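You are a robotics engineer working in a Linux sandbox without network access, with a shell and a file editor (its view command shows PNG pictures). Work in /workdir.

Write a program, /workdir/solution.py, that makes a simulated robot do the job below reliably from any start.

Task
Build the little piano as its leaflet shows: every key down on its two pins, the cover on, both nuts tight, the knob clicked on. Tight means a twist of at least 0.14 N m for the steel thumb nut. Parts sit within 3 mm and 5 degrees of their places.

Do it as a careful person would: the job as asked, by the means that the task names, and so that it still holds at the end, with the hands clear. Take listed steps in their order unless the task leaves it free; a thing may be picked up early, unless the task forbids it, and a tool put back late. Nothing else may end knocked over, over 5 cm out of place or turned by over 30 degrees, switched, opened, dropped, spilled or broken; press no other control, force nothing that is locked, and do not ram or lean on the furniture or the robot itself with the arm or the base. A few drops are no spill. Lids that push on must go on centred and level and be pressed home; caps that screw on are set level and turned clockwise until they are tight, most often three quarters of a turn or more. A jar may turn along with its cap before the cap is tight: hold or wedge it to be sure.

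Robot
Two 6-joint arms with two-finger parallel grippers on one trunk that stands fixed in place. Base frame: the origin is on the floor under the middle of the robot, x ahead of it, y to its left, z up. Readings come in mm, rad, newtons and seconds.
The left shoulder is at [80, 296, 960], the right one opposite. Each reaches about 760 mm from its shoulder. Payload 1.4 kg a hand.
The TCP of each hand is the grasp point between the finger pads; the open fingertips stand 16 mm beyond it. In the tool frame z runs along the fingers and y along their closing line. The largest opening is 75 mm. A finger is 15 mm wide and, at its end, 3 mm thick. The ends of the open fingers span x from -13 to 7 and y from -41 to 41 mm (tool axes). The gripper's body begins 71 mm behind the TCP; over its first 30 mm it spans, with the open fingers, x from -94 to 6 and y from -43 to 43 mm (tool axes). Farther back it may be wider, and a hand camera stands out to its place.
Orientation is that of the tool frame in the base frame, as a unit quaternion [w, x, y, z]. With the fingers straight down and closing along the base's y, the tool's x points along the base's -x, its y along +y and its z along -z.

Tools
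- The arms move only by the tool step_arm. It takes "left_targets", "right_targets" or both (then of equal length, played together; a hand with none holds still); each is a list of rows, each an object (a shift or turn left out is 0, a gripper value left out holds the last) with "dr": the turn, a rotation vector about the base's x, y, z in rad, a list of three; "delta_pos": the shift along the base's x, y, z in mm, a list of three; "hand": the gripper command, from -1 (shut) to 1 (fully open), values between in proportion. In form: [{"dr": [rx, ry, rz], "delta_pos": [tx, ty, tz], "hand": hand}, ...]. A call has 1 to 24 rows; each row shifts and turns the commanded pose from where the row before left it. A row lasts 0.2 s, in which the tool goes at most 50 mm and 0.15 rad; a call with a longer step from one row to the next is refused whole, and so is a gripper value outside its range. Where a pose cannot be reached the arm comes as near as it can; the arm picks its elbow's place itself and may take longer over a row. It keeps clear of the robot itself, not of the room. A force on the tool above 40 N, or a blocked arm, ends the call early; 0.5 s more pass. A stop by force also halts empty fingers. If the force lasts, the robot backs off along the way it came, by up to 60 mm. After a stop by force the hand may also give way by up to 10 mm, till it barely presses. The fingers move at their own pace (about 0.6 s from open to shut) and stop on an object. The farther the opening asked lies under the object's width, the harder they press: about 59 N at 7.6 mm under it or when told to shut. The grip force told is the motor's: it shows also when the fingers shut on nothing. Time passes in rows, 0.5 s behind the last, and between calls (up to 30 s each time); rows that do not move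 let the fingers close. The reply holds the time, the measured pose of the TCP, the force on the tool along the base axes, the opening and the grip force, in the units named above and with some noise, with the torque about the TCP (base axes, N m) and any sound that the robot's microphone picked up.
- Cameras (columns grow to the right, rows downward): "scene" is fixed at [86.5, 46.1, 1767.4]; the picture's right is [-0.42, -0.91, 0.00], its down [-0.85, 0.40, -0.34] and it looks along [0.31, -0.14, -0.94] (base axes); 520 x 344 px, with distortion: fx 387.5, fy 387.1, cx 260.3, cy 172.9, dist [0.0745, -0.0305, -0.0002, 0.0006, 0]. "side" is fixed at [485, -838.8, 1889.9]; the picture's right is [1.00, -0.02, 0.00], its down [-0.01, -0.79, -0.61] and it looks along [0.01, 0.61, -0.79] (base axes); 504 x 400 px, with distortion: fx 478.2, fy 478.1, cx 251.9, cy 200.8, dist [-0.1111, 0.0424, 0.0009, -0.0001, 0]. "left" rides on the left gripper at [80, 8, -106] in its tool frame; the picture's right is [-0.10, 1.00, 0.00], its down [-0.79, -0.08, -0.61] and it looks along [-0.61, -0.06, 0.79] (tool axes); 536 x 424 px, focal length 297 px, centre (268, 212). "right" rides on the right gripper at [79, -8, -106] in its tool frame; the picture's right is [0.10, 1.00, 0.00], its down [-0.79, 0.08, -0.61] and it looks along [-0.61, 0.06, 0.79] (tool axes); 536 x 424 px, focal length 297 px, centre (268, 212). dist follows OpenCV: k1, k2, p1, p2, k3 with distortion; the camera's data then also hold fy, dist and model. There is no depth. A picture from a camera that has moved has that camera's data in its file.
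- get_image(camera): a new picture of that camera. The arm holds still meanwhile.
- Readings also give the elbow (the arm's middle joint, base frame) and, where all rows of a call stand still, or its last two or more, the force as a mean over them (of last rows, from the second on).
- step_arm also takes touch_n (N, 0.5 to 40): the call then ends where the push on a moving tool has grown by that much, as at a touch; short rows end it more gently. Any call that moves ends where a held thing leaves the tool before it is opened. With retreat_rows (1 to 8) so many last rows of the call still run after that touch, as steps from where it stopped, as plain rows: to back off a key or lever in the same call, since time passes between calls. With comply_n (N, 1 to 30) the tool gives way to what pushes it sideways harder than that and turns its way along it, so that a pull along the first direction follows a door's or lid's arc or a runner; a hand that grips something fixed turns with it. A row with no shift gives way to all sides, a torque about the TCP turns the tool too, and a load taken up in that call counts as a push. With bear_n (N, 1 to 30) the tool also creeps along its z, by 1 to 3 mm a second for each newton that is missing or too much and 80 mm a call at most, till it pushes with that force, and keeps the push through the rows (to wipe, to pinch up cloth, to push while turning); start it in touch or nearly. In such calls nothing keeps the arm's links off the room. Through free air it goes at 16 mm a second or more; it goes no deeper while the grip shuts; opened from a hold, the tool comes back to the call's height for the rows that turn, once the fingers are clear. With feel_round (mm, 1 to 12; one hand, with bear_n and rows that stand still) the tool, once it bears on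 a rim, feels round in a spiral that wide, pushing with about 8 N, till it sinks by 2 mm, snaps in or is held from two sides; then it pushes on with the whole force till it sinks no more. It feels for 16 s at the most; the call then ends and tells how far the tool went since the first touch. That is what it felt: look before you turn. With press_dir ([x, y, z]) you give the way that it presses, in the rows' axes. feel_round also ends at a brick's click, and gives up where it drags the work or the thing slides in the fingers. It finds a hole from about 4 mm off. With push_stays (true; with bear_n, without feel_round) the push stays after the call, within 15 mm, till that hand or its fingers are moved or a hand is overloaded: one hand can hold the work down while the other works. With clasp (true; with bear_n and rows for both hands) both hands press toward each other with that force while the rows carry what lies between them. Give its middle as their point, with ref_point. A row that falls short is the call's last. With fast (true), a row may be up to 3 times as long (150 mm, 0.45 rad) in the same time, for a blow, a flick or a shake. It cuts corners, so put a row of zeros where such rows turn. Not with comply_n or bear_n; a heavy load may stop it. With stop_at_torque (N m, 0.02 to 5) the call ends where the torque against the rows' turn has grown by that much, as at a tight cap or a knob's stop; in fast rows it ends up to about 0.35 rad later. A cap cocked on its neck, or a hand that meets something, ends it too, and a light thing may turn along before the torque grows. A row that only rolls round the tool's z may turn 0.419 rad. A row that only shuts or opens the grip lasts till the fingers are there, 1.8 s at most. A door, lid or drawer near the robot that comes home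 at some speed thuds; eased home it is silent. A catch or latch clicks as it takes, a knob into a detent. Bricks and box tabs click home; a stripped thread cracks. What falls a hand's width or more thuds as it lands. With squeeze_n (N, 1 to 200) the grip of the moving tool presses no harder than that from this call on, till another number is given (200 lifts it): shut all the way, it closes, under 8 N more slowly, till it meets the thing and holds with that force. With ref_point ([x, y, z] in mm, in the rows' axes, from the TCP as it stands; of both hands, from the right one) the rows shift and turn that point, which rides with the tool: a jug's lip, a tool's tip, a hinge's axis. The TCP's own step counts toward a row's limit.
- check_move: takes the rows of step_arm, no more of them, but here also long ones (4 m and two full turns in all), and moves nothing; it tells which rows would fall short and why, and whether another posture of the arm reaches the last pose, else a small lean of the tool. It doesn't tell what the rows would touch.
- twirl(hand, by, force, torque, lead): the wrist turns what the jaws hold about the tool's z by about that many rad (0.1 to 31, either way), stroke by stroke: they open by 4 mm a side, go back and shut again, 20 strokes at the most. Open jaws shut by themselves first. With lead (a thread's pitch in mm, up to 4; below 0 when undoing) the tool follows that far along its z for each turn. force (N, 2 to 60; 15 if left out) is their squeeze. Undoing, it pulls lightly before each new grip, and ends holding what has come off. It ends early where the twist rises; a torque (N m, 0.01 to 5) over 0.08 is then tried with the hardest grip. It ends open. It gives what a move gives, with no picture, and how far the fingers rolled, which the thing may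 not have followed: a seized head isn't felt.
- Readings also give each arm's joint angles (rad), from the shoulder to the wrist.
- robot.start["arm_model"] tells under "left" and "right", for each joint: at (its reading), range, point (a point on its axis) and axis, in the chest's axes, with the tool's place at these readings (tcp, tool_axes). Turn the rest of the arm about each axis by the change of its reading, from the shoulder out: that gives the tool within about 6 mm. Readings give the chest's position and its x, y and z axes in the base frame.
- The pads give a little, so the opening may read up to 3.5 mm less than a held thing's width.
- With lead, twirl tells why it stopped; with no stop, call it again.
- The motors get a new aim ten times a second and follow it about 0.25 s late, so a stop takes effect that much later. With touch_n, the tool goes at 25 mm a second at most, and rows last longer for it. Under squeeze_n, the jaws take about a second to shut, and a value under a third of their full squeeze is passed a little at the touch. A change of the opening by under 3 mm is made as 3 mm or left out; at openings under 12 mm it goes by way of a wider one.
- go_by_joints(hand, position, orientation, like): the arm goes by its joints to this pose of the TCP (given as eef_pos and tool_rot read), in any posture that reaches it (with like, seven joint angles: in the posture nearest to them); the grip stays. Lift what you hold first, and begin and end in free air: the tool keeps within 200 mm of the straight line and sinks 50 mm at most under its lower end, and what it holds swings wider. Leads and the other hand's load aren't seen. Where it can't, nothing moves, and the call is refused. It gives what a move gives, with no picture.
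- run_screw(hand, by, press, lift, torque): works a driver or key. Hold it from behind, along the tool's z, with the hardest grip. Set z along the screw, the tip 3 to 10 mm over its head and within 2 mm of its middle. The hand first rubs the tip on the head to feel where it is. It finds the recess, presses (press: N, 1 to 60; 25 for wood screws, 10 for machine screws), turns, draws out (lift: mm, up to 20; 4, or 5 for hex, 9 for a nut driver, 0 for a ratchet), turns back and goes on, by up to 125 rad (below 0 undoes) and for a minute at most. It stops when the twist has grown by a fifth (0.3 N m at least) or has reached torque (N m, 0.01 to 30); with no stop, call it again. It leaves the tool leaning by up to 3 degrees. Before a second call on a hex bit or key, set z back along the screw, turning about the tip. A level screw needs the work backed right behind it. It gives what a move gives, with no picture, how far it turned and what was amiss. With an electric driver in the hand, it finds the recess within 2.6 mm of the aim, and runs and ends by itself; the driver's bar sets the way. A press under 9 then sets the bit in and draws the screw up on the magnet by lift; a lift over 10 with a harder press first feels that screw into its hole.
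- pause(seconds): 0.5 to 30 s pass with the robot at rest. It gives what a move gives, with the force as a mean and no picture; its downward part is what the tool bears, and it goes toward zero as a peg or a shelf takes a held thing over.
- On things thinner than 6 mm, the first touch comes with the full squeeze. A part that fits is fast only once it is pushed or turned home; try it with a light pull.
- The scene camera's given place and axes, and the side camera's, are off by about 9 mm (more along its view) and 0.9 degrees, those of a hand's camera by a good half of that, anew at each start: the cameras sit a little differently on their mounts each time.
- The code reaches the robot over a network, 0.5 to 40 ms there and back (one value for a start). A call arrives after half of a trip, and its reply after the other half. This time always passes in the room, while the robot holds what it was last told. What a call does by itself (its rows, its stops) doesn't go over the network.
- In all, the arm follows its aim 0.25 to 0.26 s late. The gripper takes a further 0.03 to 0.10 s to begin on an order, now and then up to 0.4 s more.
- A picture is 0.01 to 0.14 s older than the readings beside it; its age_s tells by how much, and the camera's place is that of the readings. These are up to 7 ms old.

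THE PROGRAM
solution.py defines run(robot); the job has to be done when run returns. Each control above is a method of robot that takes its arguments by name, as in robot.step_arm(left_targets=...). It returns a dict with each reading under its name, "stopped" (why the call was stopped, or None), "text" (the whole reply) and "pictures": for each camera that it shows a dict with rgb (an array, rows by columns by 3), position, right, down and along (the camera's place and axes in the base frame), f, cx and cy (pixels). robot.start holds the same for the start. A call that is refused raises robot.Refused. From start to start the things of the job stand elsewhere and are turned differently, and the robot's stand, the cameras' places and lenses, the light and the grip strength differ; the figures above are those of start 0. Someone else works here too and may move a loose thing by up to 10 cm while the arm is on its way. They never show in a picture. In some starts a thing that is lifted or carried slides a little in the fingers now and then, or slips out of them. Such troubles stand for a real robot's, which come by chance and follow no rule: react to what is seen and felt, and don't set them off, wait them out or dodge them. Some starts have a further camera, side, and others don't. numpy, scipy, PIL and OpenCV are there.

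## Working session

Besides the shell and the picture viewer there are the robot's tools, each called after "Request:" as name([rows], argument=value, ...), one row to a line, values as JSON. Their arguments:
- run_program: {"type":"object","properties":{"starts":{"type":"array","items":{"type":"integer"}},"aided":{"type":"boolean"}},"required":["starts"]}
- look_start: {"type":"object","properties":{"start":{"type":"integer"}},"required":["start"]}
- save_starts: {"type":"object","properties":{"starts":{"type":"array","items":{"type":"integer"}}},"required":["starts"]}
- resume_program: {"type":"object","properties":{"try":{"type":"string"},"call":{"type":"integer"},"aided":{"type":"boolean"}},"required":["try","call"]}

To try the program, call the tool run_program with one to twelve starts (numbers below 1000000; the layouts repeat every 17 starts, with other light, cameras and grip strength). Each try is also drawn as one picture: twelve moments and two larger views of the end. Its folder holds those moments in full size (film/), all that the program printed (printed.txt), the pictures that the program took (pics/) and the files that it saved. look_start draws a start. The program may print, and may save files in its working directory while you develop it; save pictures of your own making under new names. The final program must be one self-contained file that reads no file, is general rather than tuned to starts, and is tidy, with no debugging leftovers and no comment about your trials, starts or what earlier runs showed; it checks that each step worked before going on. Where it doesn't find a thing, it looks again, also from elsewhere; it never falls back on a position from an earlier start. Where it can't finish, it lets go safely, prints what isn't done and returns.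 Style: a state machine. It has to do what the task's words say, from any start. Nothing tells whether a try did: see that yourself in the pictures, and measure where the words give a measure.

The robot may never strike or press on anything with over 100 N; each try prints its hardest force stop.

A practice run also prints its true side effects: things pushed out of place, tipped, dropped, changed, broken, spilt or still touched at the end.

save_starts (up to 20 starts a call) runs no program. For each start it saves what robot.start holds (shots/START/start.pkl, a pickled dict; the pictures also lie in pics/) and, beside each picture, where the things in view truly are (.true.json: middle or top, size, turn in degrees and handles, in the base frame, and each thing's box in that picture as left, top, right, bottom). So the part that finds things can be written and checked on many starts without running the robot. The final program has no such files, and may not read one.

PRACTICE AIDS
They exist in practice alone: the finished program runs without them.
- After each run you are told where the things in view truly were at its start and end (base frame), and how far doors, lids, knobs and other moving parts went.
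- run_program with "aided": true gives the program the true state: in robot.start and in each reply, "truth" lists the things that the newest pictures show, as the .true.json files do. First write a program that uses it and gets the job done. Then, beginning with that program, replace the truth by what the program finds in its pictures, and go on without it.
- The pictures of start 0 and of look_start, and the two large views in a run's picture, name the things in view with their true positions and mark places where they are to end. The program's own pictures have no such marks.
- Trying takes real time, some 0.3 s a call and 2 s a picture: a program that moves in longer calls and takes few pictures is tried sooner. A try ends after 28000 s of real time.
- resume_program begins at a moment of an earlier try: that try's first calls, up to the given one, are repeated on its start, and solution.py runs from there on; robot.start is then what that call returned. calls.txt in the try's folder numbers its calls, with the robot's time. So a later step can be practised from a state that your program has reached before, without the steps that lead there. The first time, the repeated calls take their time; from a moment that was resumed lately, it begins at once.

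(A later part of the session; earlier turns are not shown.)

```bash
cd /workdir && cat src/d_belief.py src/e_arm.py
```

```text
# --------------------------------------------------------------------------
# One Kalman filter holds the arms' true build and the things' places
# --------------------------------------------------------------------------
class Belief:
    def __init__(self):
        self.mean, self.cov = np.zeros(0), np.zeros((0, 0))
        self.first_mean, self.first_sigma = np.zeros(0), np.zeros(0)

    def allot(self, sigma, mean=0.0):
        """Adds unknowns and returns their indices."""
        index = len(self.mean) + np.arange(len(sigma))
        mean = np.broadcast_to(mean, len(sigma))
        self.mean, self.first_mean = np.r_[self.mean, mean], np.r_[self.first_mean, mean]
        self.first_sigma = np.r_[self.first_sigma, sigma]
        self.cov = np.pad(self.cov, (0, len(sigma)))
        self.cov[index, index] = np.square(sigma)
        return index

    def fade(self, index, kept):
        """Lets unknowns of zero mean drift, keeping only a share of what is known."""
        self.mean[index] *= kept
        self.cov[index] *= kept
        self.cov[:, index] *= kept
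        self.cov[index, index] += (1 - kept ** 2) * self.first_sigma[index] ** 2

    def surprise(self, rows, gap):
        return gap @ np.linalg.solve(rows @ self.cov @ rows.T + np.eye(len(gap)), gap)

    def absorb(self, rows, gap):
        """Takes in readings of unit noise; a surprising one counts for less."""
        noise = max(1.0, self.surprise(rows, gap) / 20) ** 2
        shared = rows @ self.cov
        gain = np.linalg.solve(shared @ rows.T + noise * np.eye(len(gap)), shared).T
        self.mean = self.mean + gain @ gap
        self.cov = self.cov - gain @ shared
        self.cov = (self.cov + self.cov.T) / 2


# Joint readings, and on which side of its play each joint rests (-1..1).
Stance = namedtuple("Stance", "q play")


class ArmModel:
    """Where the tool and the camera truly are for given joint readings."""

    def __init__(self, belief, start, side):
        self.belief = belief
        self.kinematics = Kinematics(start["arm_model"][side], start["chest position"])
        self.given_mount = inv(read_pose(start, side)) @ camera_pose(start["pictures"][side])
        self.offset = belief.allot([3.5 * DEG] * 6)
        self.footing = belief.allot([10, 10, 10, 1.5 * DEG, 1.5 * DEG, 0.1 * DEG])
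        self.mounting = belief.allot([4.5] * 3 + [0.55 * DEG] * 3)
        self.play = belief.allot(np.array([8, 3, 3, 4, 8, 8]) * 0.01 * DEG,
                                 np.array([13, 0, 0, 0, 6, 6]) * 0.01 * DEG)
        self.sag = belief.allot([0.5 * DEG] * 3)
        self.slop = belief.allot([0.08 * DEG, 0.06 * DEG, 0.06 * DEG] + [0.12 * DEG] * 3)
        self.pictured = Stance(np.zeros(6), np.zeros(6))

    def mount(self):
        return self.given_mount @ twist_pose(self.belief.mean[self.mounting])

    def base(self):
        at = self.kinematics.base
        return pose(at) @ twist_pose(self.belief.mean[self.footing]) @ pose(-at)

    def kept(self, q):
        """How much of the slop that the last picture showed still holds at q."""
        return np.exp(-np.linalg.norm(q - self.pictured.q, axis=-1, keepdims=True) / 0.3)

    def levers(self, q):
        frames = self.kinematics.frames(q)
        reach = [np.linalg.norm(f[..., :2, 3] - self.kinematics.base[:2], axis=-1) for f in frames]
        return np.stack([(reach[5] + reach[6]) / 2 - reach[i] for i in (1, 2, 3)], -1) / 400

    def deviation(self, q, play):
        x = self.belief.mean
        out = x[self.offset] - x[self.play] * play + x[self.slop] * self.kept(q)
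        out[..., 1:4] += x[self.sag] * self.levers(q)
        return out

    def tool(self, stance):
        return self.base() @ self.kinematics.forward(stance.q + self.deviation(*stance))

    def angles_for(self, tool, play=0.0):
        """The readings that bring the tool to true poses, and the room that they leave."""
        true = self.kinematics.inverse(inv(self.base()) @ tool)
        q = true - self.deviation(true - self.belief.mean[self.offset], play)
        elbow_room, wrist_room = true[..., 2] - self.kinematics.straight - 0.15, -10 * DEG - true[..., 3]
        return q, np.minimum(self.kinematics.room(q), np.minimum(elbow_room, wrist_room))

    def camera_motion(self, stance):
        """The camera's twist in the base frame for a change of each unknown."""
        frames = self.base() @ np.array(self.kinematics.frames(stance.q + self.deviation(*stance)))
        screws = np.array([adjoint(f)[:, 3 + k] for f, k in zip(frames, Kinematics.AXES)]).T
        out = np.zeros((6, len(self.belief.mean)))
        out[:, self.offset] = out[:, self.slop] = screws
        out[:, self.play] = -screws * stance.play
        out[:, self.sag] = screws[:, 1:4] * self.levers(stance.q)
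        out[:, self.footing] = adjoint(self.base() @ pose(self.kinematics.base))
        out[:, self.mounting] = adjoint(frames[6] @ self.mount())
        return out

    def begin_picture(self, stance):
        moved = np.abs(stance.q - self.pictured.q).max() > 0.0012
        self.belief.fade(self.slop, self.kept(stance.q)[0] * (0.8 if moved else 0.99))
        self.pictured = stance


def read_pose(reply, side):
    w, x, y, z = reply[side + "_tool_rot"]
    return pose(reply[side + "_eef_pos"], Rotation.from_quat([x, y, z, w]).as_matrix())


class Thing:
    """A part of the kit. It lies on the table, flat or askew, is held by an arm or sits on the case."""

    def __init__(self, belief, shape, at, sigma=(30, 30, 0.3)):
        self.belief, self.shape = belief, shape
        self.holder = self.grip = self.carrier = self.seat = self.fallen = None
        self.index = belief.allot(sigma, (*at[:2, 3], yaw_of(at)))
        self.sightings = self.misses = 0
        self.failed_holds = []

    @property
    def pose(self):
        if self.holder:
            return self.holder.tool @ self.grip
        if self.askew:
            return self.fallen @ twist_pose(self.belief.mean[self.index])
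        x, y, yaw = self.belief.mean[self.index]
        if self.carrier:
            return self.carrier.pose @ self.seat @ flat_pose(x, y, 0, yaw)
        return flat_pose(x, y, TABLE, yaw)

    @property
    def lean(self):
        """The angle by which a seated part stands askew."""
        return self.belief.mean[self.index[2]]

    @property
    def middle(self):
        return carry(self.pose, self.shape.middle)

    @property
    def loose(self):
        return not (self.holder or self.carrier)

    @property
    def askew(self):
        return self.fallen is not None

    def motion(self):
        """Its twist in the base frame for a change of each unknown."""
        out = self.carrier.motion() if self.carrier else np.zeros((6, len(self.belief.mean)))
        screws = adjoint(self.pose if self.carrier or self.askew else pose(self.pose[:3, 3]))
        out[:, self.index] = screws if self.askew else screws[:, [0, 1, 5]]
        return out

    def doubt(self, shift, angle):
        """Allows for the thing having been moved by about so much."""
        sigma = np.repeat((shift, angle), 3) if self.askew else (shift, shift, angle)
        self.belief.cov[self.index, self.index] += np.square(sigma)

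    def topple(self, at):
        """Takes it to lie near a pose that is not flat on the table."""
        self.fallen, self.index = at, self.belief.allot([12] * 3 + [0.25] * 3)

    def lay(self, at, shift, angle):
        self.holder = self.carrier = self.fallen = None
        self.index = self.index[:3]
        self.belief.fade(self.index, 0.0)
        self.belief.mean[self.index] = *at[:2, 3], yaw_of(at)
        self.belief.cov[self.index, self.index] = np.square([shift, shift, angle])

    def sit(self, case, seat):
        """Takes it to be on its seat, somewhere within the play of its bores."""
        self.lay(np.eye(4), 0.25, (0.2 if self.shape is COVER else 1.4) * DEG)
        self.carrier, self.seat = case, seat


def sighting_rows(model, stance, thing):
    """Where the camera should see the thing, and how that twists with each unknown."""
    at = thing.pose
    rows = adjoint(inv(at)) @ (thing.motion() - model.camera_motion(stance))
    return inv(model.tool(stance) @ model.mount()) @ at, rows


def sighting_equation(model, stance, thing, fit):
    """A fit of a thing (of the fingers, for None) as a reading for the filter."""
    if thing is None:
        expected, rows = inv(model.mount()), np.zeros((6, len(model.belief.mean)))
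        rows[:, model.mounting] = -adjoint(model.mount())
        wobble = spread_of(0.3, 0.25 * DEG)
    else:
        expected, rows = sighting_rows(model, stance, thing)
        wobble = spread_of(0.04, 0.03 * DEG) if thing.shape is CASE else spread_of(0.3, 0.35 * DEG)
    noise = np.linalg.cholesky(np.eye(6) + fit.root @ wobble @ fit.root.T)
    gap = fit.target - fit.root @ pose_twist(inv(fit.pose) @ expected)
    return np.linalg.solve(noise, fit.root @ rows), np.linalg.solve(noise, gap)


def spread_of(shift, angle):
    return np.diag(np.r_[np.broadcast_to(shift, 3), np.broadcast_to(angle, 3)] ** 2.0)


def replay(belief, shots):
    """Runs the filter over the shots again, linearised about its present mean."""
    about, equations = belief.mean.copy(), []
    for model, stance, sightings in shots:
        about[model.slop] = 0
    belief.mean = about.copy()
    for model, stance, sightings in shots:
        equations.append([sighting_equation(model, stance, *s) for s in sightings])
    belief.mean, belief.cov = belief.first_mean.copy(), np.diag(belief.first_sigma ** 2)
    for (model, stance, _), shot in zip(shots, equations):
        model.begin_picture(stance)
        for rows, gap in shot:
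            belief.absorb(rows, gap - rows @ (belief.mean - about))


# --------------------------------------------------------------------------
# An arm: true poses in, rows for step_arm out
# --------------------------------------------------------------------------
OPEN, SHUT = 75.0, 4.0
ROW_SHIFT, ROW_TURN = 45.0, 0.14
FULL_SQUEEZE = 200


class Trouble(Exception):
    """A step did not work."""


class Lost(Trouble):
    def __init__(self, thing):
        super().__init__(f"the {thing.shape.name} is not where it was")
        self.thing = thing


class Dropped(Trouble):
    def __init__(self, thing):
        super().__init__(f"the {thing.shape.name} slipped out of the fingers")
        self.thing = thing


def tool_spheres(width):
    """Centres and radii that fill the fingers, the gripper's body and the camera."""
    spheres = []
    for z, count in ((14, 3), (9, 4), (3, 5), (-5, 5), (-15, 5), (-32, 4), (-55, 3)):
        thickness = np.interp(-z, -FINGER[4:7, 2], FINGER[4:7, 1])
        for x in np.linspace(6, max(-7 - 0.9 * max(12 - z, 0), -80), count):
            spheres += [(x, side * (width / 2 + y), z, 0) for side in (1, -1) for y in (0, thickness)]
    spheres += [(x, y, -86, 16) for x in (-80, -44, -8) for y in (-40, 0, 40)]
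    return np.array(spheres + [(-44, 0, -130, 38), (80, 0, -108, 22), (40, 0, -112, 12)], float)


class Arm:
    def __init__(self, robot, belief, side):
        self.robot, self.side = robot, side
        self.model = ArmModel(belief, robot.start, side)
        self.kinematics = self.model.kinematics
        self.lens = Lens(robot.start["pictures"][side])
        self.stance = Stance(self.kinematics.inverse(read_pose(robot.start, side)), np.zeros(6))
        self.sounds = ""
        self.read(robot.start)
        self.aim, self.free_lead = self.stance.q, -1.0
        self.held, self.held_width, self.seat_yaw = None, 0.0, 0.0

    @property
    def tool(self):
        return self.model.tool(self.stance)

    @property
    def camera(self):
        return self.tool @ self.model.mount()

    def read(self, reply):
        q = self.kinematics.inverse(read_pose(reply, self.side))
        self.stance = Stance(q, np.clip(self.stance.play + (q - self.stance.q) / (0.15 * DEG), -1, 1))
        self.width = reply[self.side + "_width"]
        self.force = np.array(reply.get(self.side + "_mean force", reply[self.side + "_wrist_force"]))
        self.torque = np.array(reply[self.side + "_wrist_torque"])
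        self.sounds += str(reply.get("heard") or "")
        self.reply = reply

    def take(self, thing, grip):
        self.held, self.held_width, self.seat_yaw, self.sounds = thing, self.width, 0.0, ""
        thing.holder, thing.grip, thing.carrier = self, grip, None

    def load(self):
        return carry(self.held.grip, self.held.shape.rim()) if self.held else ()

    def spheres(self, q, width, load=()):
        """The hand, points of its load and the wrist as spheres where a stack of readings puts them."""
        local = np.vstack([tool_spheres(width), np.c_[np.reshape(load, (-1, 3)), np.zeros(len(load))]])
        frames = self.kinematics.frames(q)
        hand = carry(frames[6], local[:, :3])
        wrist = [frames[3][:, :3, 3], frames[5][:, :3, 3], (frames[4] @ (45, 0, 0, 1))[:, :3]]
        return np.concatenate([hand, np.stack(wrist, 1)], 1), np.r_[local[:, 3], 50, 45, 42]

    def rows_through(self, angles):
        """Rows from the aim through the given joint angles, none of them too long."""
        rows, last = [], self.aim
        for q in angles:
            for count in itertools.count(1):
                poses = self.kinematics.forward(np.linspace(last, q, count + 1))
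                steps = [(b[:3, 3] - a[:3, 3], rot_log(b[:3, :3] @ a[:3, :3].T)) for a, b in zip(poses, poses[1:])]
                if all(np.linalg.norm(s) < ROW_SHIFT and np.linalg.norm(r) < ROW_TURN for s, r in steps):
                    break
            rows += [{"delta_pos": s.tolist(), "dr": r.tolist()} for s, r in steps]
            last = q
        return rows

    def play(self, angles, width=None, rest=0, **options):
        """Runs through joint angles, then rests for some rows; False if it was cut short."""
        rows = self.rows_through(angles) + [{"delta_pos": [0, 0, 0]} for _ in range(rest)]
        if width is not None:
            rows[0]["hand"] = float(np.clip(2 * width / OPEN - 1, -1, 1))
        height, fall = self.tool[2, 3], -sum(row["delta_pos"][2] for row in rows)
        for first in range(0, len(rows), 24):
            self.read(self.robot.step_arm(**{self.side + "_targets": rows[first:first + 24]}, **options))
            cut_short = self.reply["stopped"] or "short" in self.reply["text"] or "reach" in self.reply["text"]
            if cut_short:
                self.read(self.robot.pause(seconds=0.5))
                self.aim = self.stance.q
            if self.held and self.width < self.held_width - 4:
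                self.aim = self.stance.q
                raise Dropped(self.held)
            if cut_short:
                return False
        self.aim = angles[-1] if len(angles) else self.aim
        if fall > 1 and height - self.tool[2, 3] > min(0.7 * fall, 8):
            self.free_lead = min(self.lead[2], -1.0)
        return True

    def set_width(self, width, **options):
        return self.play([], width, rest=2, **options)

    def line_to(self, goal, step, start=None):
        """Joint angles along the straight line to a true pose, about step mm apart."""
        start = self.tool if start is None else start
        shift, spin = goal[:3, 3] - start[:3, 3], rot_log(goal[:3, :3] @ start[:3, :3].T)
        count = max(1, math.ceil((np.linalg.norm(shift) + 150 * np.linalg.norm(spin)) / step))
        shares = np.arange(1, count + 1) / count
        poses = pose(start[:3, 3] + shares[:, None] * shift, [rot_exp(s * spin) @ start[:3, :3] for s in shares])
        side = self.stance.play
        for _ in range(2):
            angles, _ = self.model.angles_for(poses, side)
            side = np.clip(self.stance.play + (angles - self.stance.q) / (0.3 * DEG), -1, 1)
        return list(angles)

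    def move(self, goal, step=15.0, **options):
        return self.play(self.line_to(goal, step), **options)

    def rise(self, height, step=5.0):
        """Goes straight up, and on by what the soft joints left out."""
        goal = shifted(self.tool, height * UP)
        for extra in (6, 0, 0):
            if not self.glide(shifted(goal, extra * UP), step, rest=2) or (goal - self.tool)[2, 3] < 6:
                break

    def glide(self, goal, step=2.0, **options):
        """Moves to a true pose, the aim keeping its lead over the arm."""
        lead = self.aim - self.stance.q
        return self.play([q + lead for q in self.line_to(goal, step)], **{"rest": 1, **options})

    def sway(self, shifts, spins=None, about=None, **options):
        """Leads the aim through shifts and turns (about a point), each counted from where it is now."""
        aim = self.kinematics.forward(self.aim)
        spins = np.zeros_like(shifts) if spins is None else spins
        turns = np.array([rot_exp(spin) for spin in spins])
        lever = NOWHERE if about is None else self.tool[:3, 3] - about
        aims = pose(aim[:3, 3] + shifts + turns @ lever - lever, turns @ aim[:3, :3])
        return self.play(list(self.kinematics.inverse(aims)), **{"rest": 1, **options})

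    def nudge(self, shift, spin=NOWHERE, about=None, **options):
        return self.sway(np.array([shift], float), [spin], about, **options)

    def orbit(self, radius):
        """Stirs the aim round in a spiral, out to the radius and back."""
        angles = np.arange(1, 23) * 0.85
        radii = radius * np.minimum(np.linspace(0.45, 1.1, 22), np.linspace(7, 0, 22))
        return self.sway(radii[:, None] * turn(2, angles)[:, :, 0])

    def rock(self, about, angle):
        """Turns the aim to and fro about an upright axis."""
        angles = angle * np.sin(np.linspace(0, 2 * math.pi, 13)[1:])
        return self.sway(np.zeros((12, 3)), angles[:, None] * UP, about)

    def give(self, force):
        """How far under the tool the aim must lie for the soft joints to press with a force."""
        reach = np.linalg.norm((self.tool[:3, 3] - self.kinematics.base)[:2])
        return force * max(reach, 380) ** 2 / 88000

    @property
    def lead(self):
        """How far the aim lies beyond the tool."""
        aim, tool = self.kinematics.forward(np.array([self.aim, self.stance.q]))
        return (aim - tool)[:3, 3]

    @property
    def pressing(self):
        """How much farther the aim lies under the tool than it does when the tool sinks freely."""
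        return self.free_lead - self.lead[2]

    def descend(self, goal, engaged=0.0):
        """Sinks to a true pose in small steps, steering down to `engaged` mm over it; False if held up."""
        for count in range(45):
            error = (goal - self.tool)[:3, 3]
            free = -error[2] - engaged
            if error[2] > -0.7 or self.pressing > 6:
                break
            fall = np.clip((free if free > 0 else -error[2]) / 4, 1.3, 4)
            if 0 < free < 4 and np.linalg.norm(error[:2]) > 0.6 and count < 25:
                fall = 0.4
            gain = 0.5 if free > -0.5 else 0.0
            self.nudge(np.r_[gain * error[:2], -fall], 0.4 * gain * rot_log(goal[:3, :3] @ self.tool[:3, :3].T))
        return (self.tool - goal)[2, 3] < 1.5

    def relax(self):
        """Takes the aim back to where the tool is, so that it presses on nothing."""
        self.play([self.stance.q], rest=1)
```

```bash
cd /workdir && cat src/f_world.py
```

```text
# --------------------------------------------------------------------------
# The bench: what is known of it, looking at it, and moving over it
# --------------------------------------------------------------------------
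STOCK = {KEY_C: 2, KEY_D: 3, KEY_E: 2, KEY_TOP: 1, BLACK: 5, COVER: 1, NUT: 2, KNOB: 1}
CARRY_HEIGHT, TRAVEL_HEIGHT = TABLE + 58, TABLE + 100
PARK_HEADINGS = (0.45, 1.05, -0.1)
# The room round the robot's beam and shoulders that the arms keep out of.
TRUNK = Shape("trunk", [(-120, -432, 772, 166, 432, 852), (-120, 234, 850, 110, 366, 1000),
                        (-120, -366, 850, 110, -234, 1000)])


def box_distance(points, boxes):
    excess = np.maximum(boxes[:, 0] - points[..., None, :], points[..., None, :] - boxes[:, 1])
    return (np.linalg.norm(np.maximum(excess, 0), axis=-1) + np.minimum(excess.max(-1), 0)).min(-1)


def gaps_to(solids, centres, radii):
    """For each row of spheres, the least gap (up to 40 mm) to any of the solids."""
    gaps = np.full(len(centres), 40.0)
    for shape, at in solids:
        low, high = shape.boxes[:, 0].min(0), shape.boxes[:, 1].max(0)
        local = carry(inv(at), centres)
        rows, columns = np.nonzero((np.abs(local - (low + high) / 2) - (high - low) / 2).max(-1) < radii + 40)
        np.minimum.at(gaps, rows, box_distance(local[rows, columns], shape.boxes) - radii[columns])
    return gaps


class Bench:
    def __init__(self, robot):
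        self.robot, self.belief = robot, Belief()
        self.arms = [Arm(robot, self.belief, side) for side in ("left", "right")]
        self.case, self.leaflet, self.parts, self.hints, self.marks = None, None, [], [], []
        self.fixed_cameras = [name for name in ("scene", "side") if name in robot.start["pictures"]]
        self.scene, self.scene_error, self.as_pictured, self.searches = None, np.eye(4), None, 0
        self.shots, self.rng = [], np.random.default_rng(0)

    @property
    def things(self):
        return [self.case] + self.parts

    def solids(self, without=()):
        return [(t.shape, t.pose) for t in self.things if t and t not in without]

    def fixtures(self):
        return [] if self.leaflet is None else [(LEAFLET, self.scene_error @ self.leaflet)]

    def clearance(self, arm, tools, width, solids=(), load=()):
        """For true tool poses: joint room, the gap to the fixtures and the gap to the solids."""
        q, room = arm.model.angles_for(tools)
        wide, near = np.full(len(tools), -1.0), np.full(len(tools), -1.0)
        within = room > 0
        as_read, radii = arm.spheres(q[within], width, load)
        centres = carry(tools[within] @ inv(arm.kinematics.forward(q[within])), as_read)
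        over_table = (centres[..., 2] - radii - TABLE)[:, radii > 0].min(1)
        wide[within] = np.min([over_table, gaps_to([(TRUNK, np.eye(4))], as_read, radii),
                               gaps_to(self.fixtures() + [(TRUNK, pose((-10, 0, 0)))], centres, radii)], 0)
        near[within] = gaps_to(solids, centres, radii)
        return room, wide, near

    # ---- moving ----------------------------------------------------------
    def park(self, arm, outward=PARK_HEADINGS[0]):
        heading = outward if arm.side == "left" else -outward
        spot = arm.kinematics.base + turn(2, heading) @ (250, 0, 40)
        if np.linalg.norm(arm.tool[:3, 3] - spot) > 30:
            self.fly(arm, pose(spot, tool_turn(heading, 12 * DEG)))

    def travel(self, arm, goal, width=None):
        for other in self.arms:
            if other is not arm:
                self.park(other)
        self.fly(arm, goal, width)

    @staticmethod
    def over(tool, height):
        """The pose at a height over a tool pose; close to the beam it stands off from that."""
        return shifted(tool, height * UP + (min(height * np.interp(tool[0, 3], (175, 205), (0.6, 0)), 30), 0, 0))

    def lifted(self, arm, tool, height):
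        """Joint angles over a pose, as near to the height as the arm reaches."""
        heights = np.linspace(0, max(height - tool[2, 3], 0), 6)
        q, room = arm.model.angles_for(np.array([self.over(tool, h) for h in heights]))
        return q[:max(1, np.argmin(np.r_[np.minimum.accumulate(room[1:]) > 0.02, False]) + 1)]

    def ways(self, arm, goal):
        """Ways to a goal as joint angles up, across and down, the plainest first; a load goes low if it can."""
        close = np.linalg.norm(pose_twist(inv(arm.tool) @ goal) * [1, 1, 1, 150, 150, 150]) < 25
        low = [(CARRY_HEIGHT, CARRY_HEIGHT), (CARRY_HEIGHT, TRAVEL_HEIGHT)] if arm.held else []
        for heights in [(0, 0)] if close else low + [(TRAVEL_HEIGHT, TRAVEL_HEIGHT)]:
            up, down = self.lifted(arm, arm.tool, heights[0]), self.lifted(arm, goal, heights[1])
            yield up, self.route(arm, [up[-1], down[-1]]), down
        drawn_in = [self.drawn_in(arm, q) for q in (up[-1], down[-1])]
        for via in (drawn_in[:1], drawn_in[1:], drawn_in):
            yield up, self.route(arm, [up[-1]] + via + [down[-1]]), down

    def fly(self, arm, goal, width=None):
        """Goes up, over to the goal by the clearest of a few routes, and down to it."""
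        best = -np.inf, None
        for k, way in enumerate(self.ways(arm, goal)):
            tools = arm.model.tool(Stance(way[1], 0.0))
            room, wide, near = self.clearance(arm, tools, arm.width, self.solids([arm.held]), arm.load())
            merit = min(wide.min(), near.min() + (4 if arm.held else 10), 20) - 1.5 * k
            if merit > best[0]:
                best = merit, way
            if merit >= 20 - 1.5 * k:
                break
        up, across, down = best[1]
        if not arm.play(list(up[2::2]) + list(across) + list(down[::-1][1:]), width, rest=2):
            raise Trouble(f"the {arm.side} arm was stopped on its way")
        if arm.model.tool(Stance(down[-1], 0.0))[2, 3] > goal[2, 3] + 12:
            arm.aim = arm.aim + 0.6 * (arm.stance.q - arm.aim)

    @staticmethod
    def drawn_in(arm, q):
        home = arm.kinematics.inverse(pose(arm.kinematics.base + (340, 0, -20), tool_turn(0)))
        return np.r_[np.clip(q[0], -1.0, 1.0), home[1:5], q[5]]

    @staticmethod
    def route(arm, stops):
        """Eased joint angles through the stops that never sag under the lower end."""
        path = [stops[0]]
        for a, b in zip(stops, stops[1:]):
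            ends = arm.kinematics.forward(np.array([a, b]))
            count = math.ceil(max(np.linalg.norm(ends[0, :3, 3] - ends[1, :3, 3]) / 26, np.abs(b - a).max() / 0.09, 1))
            shares = np.linspace(0, 1, count + 1)[1:, None]
            q = a + shares ** 2 * (3 - 2 * shares) * (b - a)
            poses = arm.kinematics.forward(q)
            poses[:, 2, 3] = np.maximum(poses[:, 2, 3], ends[:, 2, 3].min())
            raised = arm.kinematics.inverse(poses)
            path += list(np.where(arm.kinematics.room(raised)[:, None] > 0, raised, q))

    # ---- looking ---------------------------------------------------------
    def photograph(self, arm, fingers=True):
        view = View(self.robot.get_image(camera=arm.side)["pictures"][arm.side])
        view.mask_gripper(arm.model.mount(), arm.width, 2 if fingers else 8, fingers)
        arm.model.begin_picture(arm.stance)
        if self.shots is not None:
            self.shots.append((arm.model, arm.stance, []))
        return view

    def hiding(self, camera, without=()):
        return [(shape, inv(camera) @ at) for shape, at in self.solids(without) + self.fixtures()]

    def note(self, arm, thing, fit):
        self.belief.absorb(*sighting_equation(arm.model, arm.stance, thing, fit))
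        if self.shots is not None:
            self.shots[-1][2].append((thing, fit))

    def sight(self, arm, view, thing, least_share, shift=0.7, angle=0.7 * DEG):
        """Fits a thing near where it is believed to be; None if it is hardly in view."""
        expected, rows = sighting_rows(arm.model, arm.stance, thing)
        others = self.hiding(arm.camera, [thing])
        if np.linalg.norm(carry(expected, thing.shape.middle)) > (650 if thing is self.case else 420):
            return None
        samples, share = view.visible(thing.shape, expected, others)
        if len(samples) < 16 or share < least_share:
            return None
        spread = 1.5 * rows @ self.belief.cov @ rows.T + flat_spread(thing.shape, shift, angle)
        return view.fit(thing.shape, expected, spread, others)

    def look(self, arm, view=None, wanted=None):
        """Takes a picture and updates all that lies in it; returns it and who was confirmed."""
        view, seen, eye = view or self.photograph(arm), [], arm.camera[:3, 3]
        lying = sorted((t for t in self.parts if t.loose), key=lambda t: np.linalg.norm(t.middle - eye))
        for thing in [self.case] + self.marks + lying:
            placed = thing.carrier or thing
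            share, enough = (0, 0.55) if thing is self.case else (0.2, 0.48) if thing is wanted else (0.45 * thing.loose, 0.62)
            fit = self.sight(arm, view, thing, share)
            if fit and trust(fit) < max(enough, 0.55) + 0.06 and fit.seen > 0.12 and not thing.carrier:
                wider = self.sight(arm, view, thing, share, 4, 4 * DEG)
                fit = wider if wider and trust(wider) > trust(fit) + 0.1 else fit
            if fit and trust(fit) > enough:
                if thing.shape in WHITES and thing.loose and not thing.askew and thing.sightings < 3 and fit.seen > 0.8:
                    fit = self.identify(arm, view, thing, fit)
                surprise = self.belief.surprise(*sighting_equation(arm.model, arm.stance, thing, fit))
                if surprise > 30 and placed not in seen:
                    gap = pose_twist(inv(thing.pose) @ arm.camera @ fit.pose)
                    placed.doubt(np.linalg.norm(gap[:2]), abs(gap[5]))
                self.note(arm, thing, fit)
                placed.sightings, placed.misses = placed.sightings + 1, 0
                seen += {thing, placed}
            elif fit and (fit.seen > 0.7 or thing is self.case and trust(fit) < 0.3):
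                thing.misses += 1
        return view, seen

    def unsettle(self):
        """Forgets where within their play the seated parts stand."""
        for mark in self.marks:
            mark.sit(self.case, mark.seat)

    def identify(self, arm, view, key, fit):
        """Tries the other kinds of white key, also end for end, and keeps what fits best."""
        half_turn = pose(2 * key.shape.middle, turn(2, math.pi))
        others, best = self.hiding(arm.camera, [key]), (merit(fit) + 0.03, key.shape, fit)
        for shape, at in itertools.product(WHITES, (fit.pose, fit.pose @ half_turn)):
            rival = view.fit(shape, at, flat_spread(shape, 1, 0.5 * DEG) + spread_of(0.3, 0.002), others)
            if rival and merit(rival) > best[0]:
                best = merit(rival), shape, rival
        if best[2] is not fit:
            key.shape, key.sightings = best[1], 0
            key.lay(arm.camera @ best[2].pose, 10, 10 * DEG)
        return best[2]

    def discover(self, arm, view, fallen_at=None):
        """Adds the unknown parts that lie in the picture, flat or else askew near where one fell."""
        self.parts = [t for t in self.parts if not t.loose or t.misses < 2]
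        motion = arm.model.camera_motion(arm.stance)
        spread = motion @ self.belief.cov @ motion.T
        for shapes, tries in ((WHITES, 28), ((BLACK,), 10), ((COVER,), 4), ((NUT,), 6), ((KNOB,), 4)):
            if set(shapes) & set(self.missing()):
                for shape, fit in view.candidates(shapes, arm.camera, spread, self.hiding(arm.camera), tries):
                    self.admit(arm, shape, fit)
        known = [t.shape for t in self.parts]
        for shape in STOCK if fallen_at is not None else ():
            if known.count(shape) < STOCK[shape]:
                for _, fit in view.candidates([shape], arm.camera, spread, self.hiding(arm.camera), 24, fallen_at):
                    if self.admit(arm, shape, fit, True):
                        break

    def admit(self, arm, shape, fit, askew=False):
        """Takes a good fit in a free place for a part, and a fair one for a hint."""
        at = arm.camera @ fit.pose
        points = carry(at, [shape.core] + [(x, y, shape.height / 2) for _, (x, y, _) in shape.tints])
        taken = any(covers(s, place, p, 0) for s, place in self.solids() + self.fixtures() for p in points)
        feet = carry(at, shape.outline())[:, 2] - TABLE
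        if taken or fit.seen < 0.3 or trust(fit) < 0.6 or not self.on_patch(points[0], 40) or askew and feet.min() < -5:
            return False
        near = np.linalg.norm(points[0] - arm.camera[:3, 3]) < 400
        if trust(fit) > 0.68 and fit.seen > 0.8 and fit.holes > 0.25 and near and (feet.max() > 5 or not askew):
            self.parts.append(Thing(self.belief, shape, at))
            if askew:
                self.parts[-1].topple(at)
            self.note(arm, self.parts[-1], fit)
            return True
        if trust(fit) > 0.66 or shape is COVER:
            self.hints.append((shape, at))
        return False

    def missing(self):
        known = [t.shape for t in self.parts if t.sightings or not t.loose]
        return [shape for shape, count in STOCK.items() if known.count(shape) < count]

    def find_case(self):
        """Finds the case with a fixed camera, the arms standing aside in one way after another."""
        for _ in PARK_HEADINGS:
            for arm in self.arms:
                self.park(arm, PARK_HEADINGS[self.searches % len(PARK_HEADINGS)])
            self.searches += 1
            if any(self.spot_case(name) for name in self.fixed_cameras):
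                return
        raise Trouble("the case and its leaflet are not in sight")

    def spot_case(self, name):
        """Looks for the case, and the first time also for the leaflet, in a picture of a fixed camera."""
        picture = self.robot.get_image(camera=name)["pictures"][name]
        view, camera = View(picture), camera_pose(picture)
        seated = [t for t in self.parts if t.carrier]
        case = view.locate(CASE, camera, table_spots((450, 0), 550, 6), [(t.shape, t.seat) for t in seated])
        if case is not None and self.leaflet is None:
            self.leaflet = view.locate(LEAFLET, camera, table_spots(case[:2, 3], 420, 8), (), case[:3, 3])
            self.scene = view.tint("wood"), Lens(picture), camera
        if case is None or self.leaflet is None:
            return False
        self.case, self.as_pictured = Thing(self.belief, CASE, self.scene_error @ case, (15, 15, 0.03)), case
        for thing in seated:
            thing.carrier = self.case
        return True

    def before_leaflet(self, points):
        """How far points lie to the right of the leaflet's middle, and how far before its foot."""
        local = carry(inv(self.scene_error @ self.leaflet), points)
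        return local[..., 0], -local[..., 1]

    def on_patch(self, points, margin=0.0):
        """Which points lie on this kit's patch of the table."""
        aside, before = self.before_leaflet(points)
        return np.maximum(np.abs(aside) - 520, np.abs(before - 220) - 320).clip(140 - points[..., 0]) < margin

    def on_table(self, points):
        """Which points the fixed camera does not show as the wood of the floor or of other furniture."""
        wood, lens, camera = self.scene
        local = carry(inv(self.scene_error @ camera), points)
        return ~(wood[lens.pixels(lens.project(local))] & lens.shows(local))

    def viewpoints(self, arm, around, heights, count=4000):
        """Clear, reachable poses at random around a point."""
        spots = np.c_[around[:2] + self.rng.uniform(-300, 300, (count, 2)), TABLE + self.rng.uniform(*heights, count)]
        heading = np.arctan2(*(spots - arm.kinematics.base)[:, 1::-1].T)
        yaw, pitch, roll = self.rng.uniform((-1.7, -0.6, -0.4), (1.7, 0.7, 0.4), (count, 3)).T
        tools = pose(spots, tool_turn(heading + yaw, pitch, roll))
        aside, before = self.before_leaflet(spots)
        clear = (before > np.where(np.abs(aside) < 480, 30, 160)) & (np.abs(heading) < 1.35)
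        tools = tools[(arm.model.angles_for(tools)[1] > 0.15) & clear][:700]
        return tools[self.clearance(arm, tools, OPEN)[1] > 39]

    @staticmethod
    def in_view(arm, tools, points, width):
        """For each tool pose, how finely (px per mm) the camera shows each point; 0 if not."""
        lens, cameras = copy.copy(arm.lens), tools @ arm.model.mount()
        lens.mask_gripper(arm.model.mount(), width, 12)
        local = (points - cameras[:, None, :3, 3]) @ cameras[:, :3, :3]
        distance = np.linalg.norm(local, axis=-1)
        steepness = (cameras[:, None, 2, 3] - points[:, 2]) / distance
        return lens.shows(local) * steepness * lens.focal / distance

    def views_of_case(self, arm, heights, width, finest=1.5):
        """Poses from which the arm's camera shows the case, and how well."""
        marks = carry(self.case.pose, [(x, y, 15) for x in np.linspace(-122, 108, 5) for y in (-6, 35, 80, 128)])
        tools = self.viewpoints(arm, self.case.middle, heights)
        return tools, np.minimum(self.in_view(arm, tools, marks, width), finest).mean(1)

    def check_case(self):
        """Looks at the case from the best pose of either arm."""
        options = [(detail / (2 if arm.held else 1), arm, tool) for arm in self.arms
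                   for tool, detail in zip(*self.views_of_case(arm, (110, 200), arm.width))]
        _, arm, tool = max(options, key=lambda option: option[0])
        self.travel(arm, tool)
        if self.case not in self.look(arm)[1]:
            raise Lost(self.case)

    def calibrate(self, arm):
        """Learns the arm's true build from views of the case and of its own fingers."""
        model, belief, good = arm.model, self.belief, 0
        for _ in range(14):
            width = OPEN if good < 4 else SHUT
            heights, finest = ((140, 220), 0.9) if good < 2 else ((100, 200), 1.5)
            tools, detail = self.views_of_case(arm, heights, width, finest)
            if len(tools) == 0 or detail.max() < 0.15:
                break
            order = np.argsort(-detail)[:8 if good < 2 else 70]
            self.travel(arm, max(tools[order[detail[order] > 0.5 * detail.max()]], key=lambda t: self.news(arm, t)), width)
            view = self.photograph(arm, fingers=False)
            to_tool = adjoint(model.mount())
            spread = belief.cov[np.ix_(model.mounting, model.mounting)] + spread_of(1, 0.005)
            fit = view.fit(finger_shape(arm.width), inv(model.mount()), to_tool @ spread @ to_tool.T)
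            if width == OPEN and fit and fit.support > 0.6:
                self.note(arm, None, fit)
            view.mask_gripper(model.mount(), arm.width)
            good += self.case in self.look(arm, view)[1]
            replay(belief, self.shots)
            if good == 7:
                break
            if self.case.misses >= 2:
                self.find_case()
        return good >= 4

    def news(self, arm, tool):
        """How uncertain the camera's place is at a pose, and so how much a picture there tells."""
        _, rows = sighting_rows(arm.model, Stance(arm.model.angles_for(tool)[0], np.zeros(6)), self.case)
        return np.linalg.slogdet(rows @ self.belief.cov @ rows.T + spread_of(0.3, 0.003))[1]

    def survey(self, lost_at=None, views=30):
        """Looks over the table, first around the case or where a part was lost, till no part is missing."""
        centre, reach = (self.case.middle, 330) if lost_at is None else (lost_at, 120)
        cells = table_spots(self.case.middle[:2], 700, 35)
        cells = np.c_[cells, np.full(len(cells), TABLE)]
        cells = cells[self.on_patch(cells)]
        if lost_at is None:
            cells = cells[[not covers(CASE, self.case.pose, cell + UP, 0) for cell in cells]]
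        weight = np.exp(-(np.linalg.norm(cells - centre, axis=1) / reach) ** 2) + 0.02
        weight *= np.where(self.on_table(cells), 1, 0.05)
        patches = cells[:, None] + [(0, 0, 0), (25, 25, 0), (25, -25, 0), (-25, 25, 0), (-25, -25, 0)]
        arm, hinted = None, [np.zeros(3)]
        for _ in range(views):
            missing = self.missing()
            if not missing:
                break
            hints = [(t.shape, t.pose) for t in self.parts if t.loose and not t.sightings] + self.hints
            for shape, at in hints:
                points = carry(at, np.vstack([shape.middle, shape.outline(12)]))
                if np.linalg.norm(hinted - points[0], axis=1).min() > 25:
                    hinted.append(points[0])
                    patches, weight = np.concatenate([patches, points[None]]), np.r_[weight, 12 if shape in missing else 2]
            self.hints, options = [], []
            for one in self.arms:
                around = patches[self.rng.choice(len(weight), p=weight ** 2 / (weight ** 2).sum()), 0]
                tools = self.viewpoints(one, around, (80, 210))
                detail = self.in_view(one, tools, patches.reshape(-1, 3), SHUT).reshape(len(tools), len(patches), 5)
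                gains = np.clip(2.5 * (detail.mean(2) - 0.5), 0, 1) * (detail > 0).all(2)
                options += [(gain @ weight * (1.3 if one is arm else 1), one, tool, gain) for tool, gain in zip(tools, gains)]
            if options:
                _, arm, tool, gain = max(options, key=lambda option: option[0])
                self.travel(arm, tool, SHUT)
                self.discover(arm, self.look(arm)[0], lost_at)
                weight *= 1 - 0.85 * gain
        return not self.missing()
```

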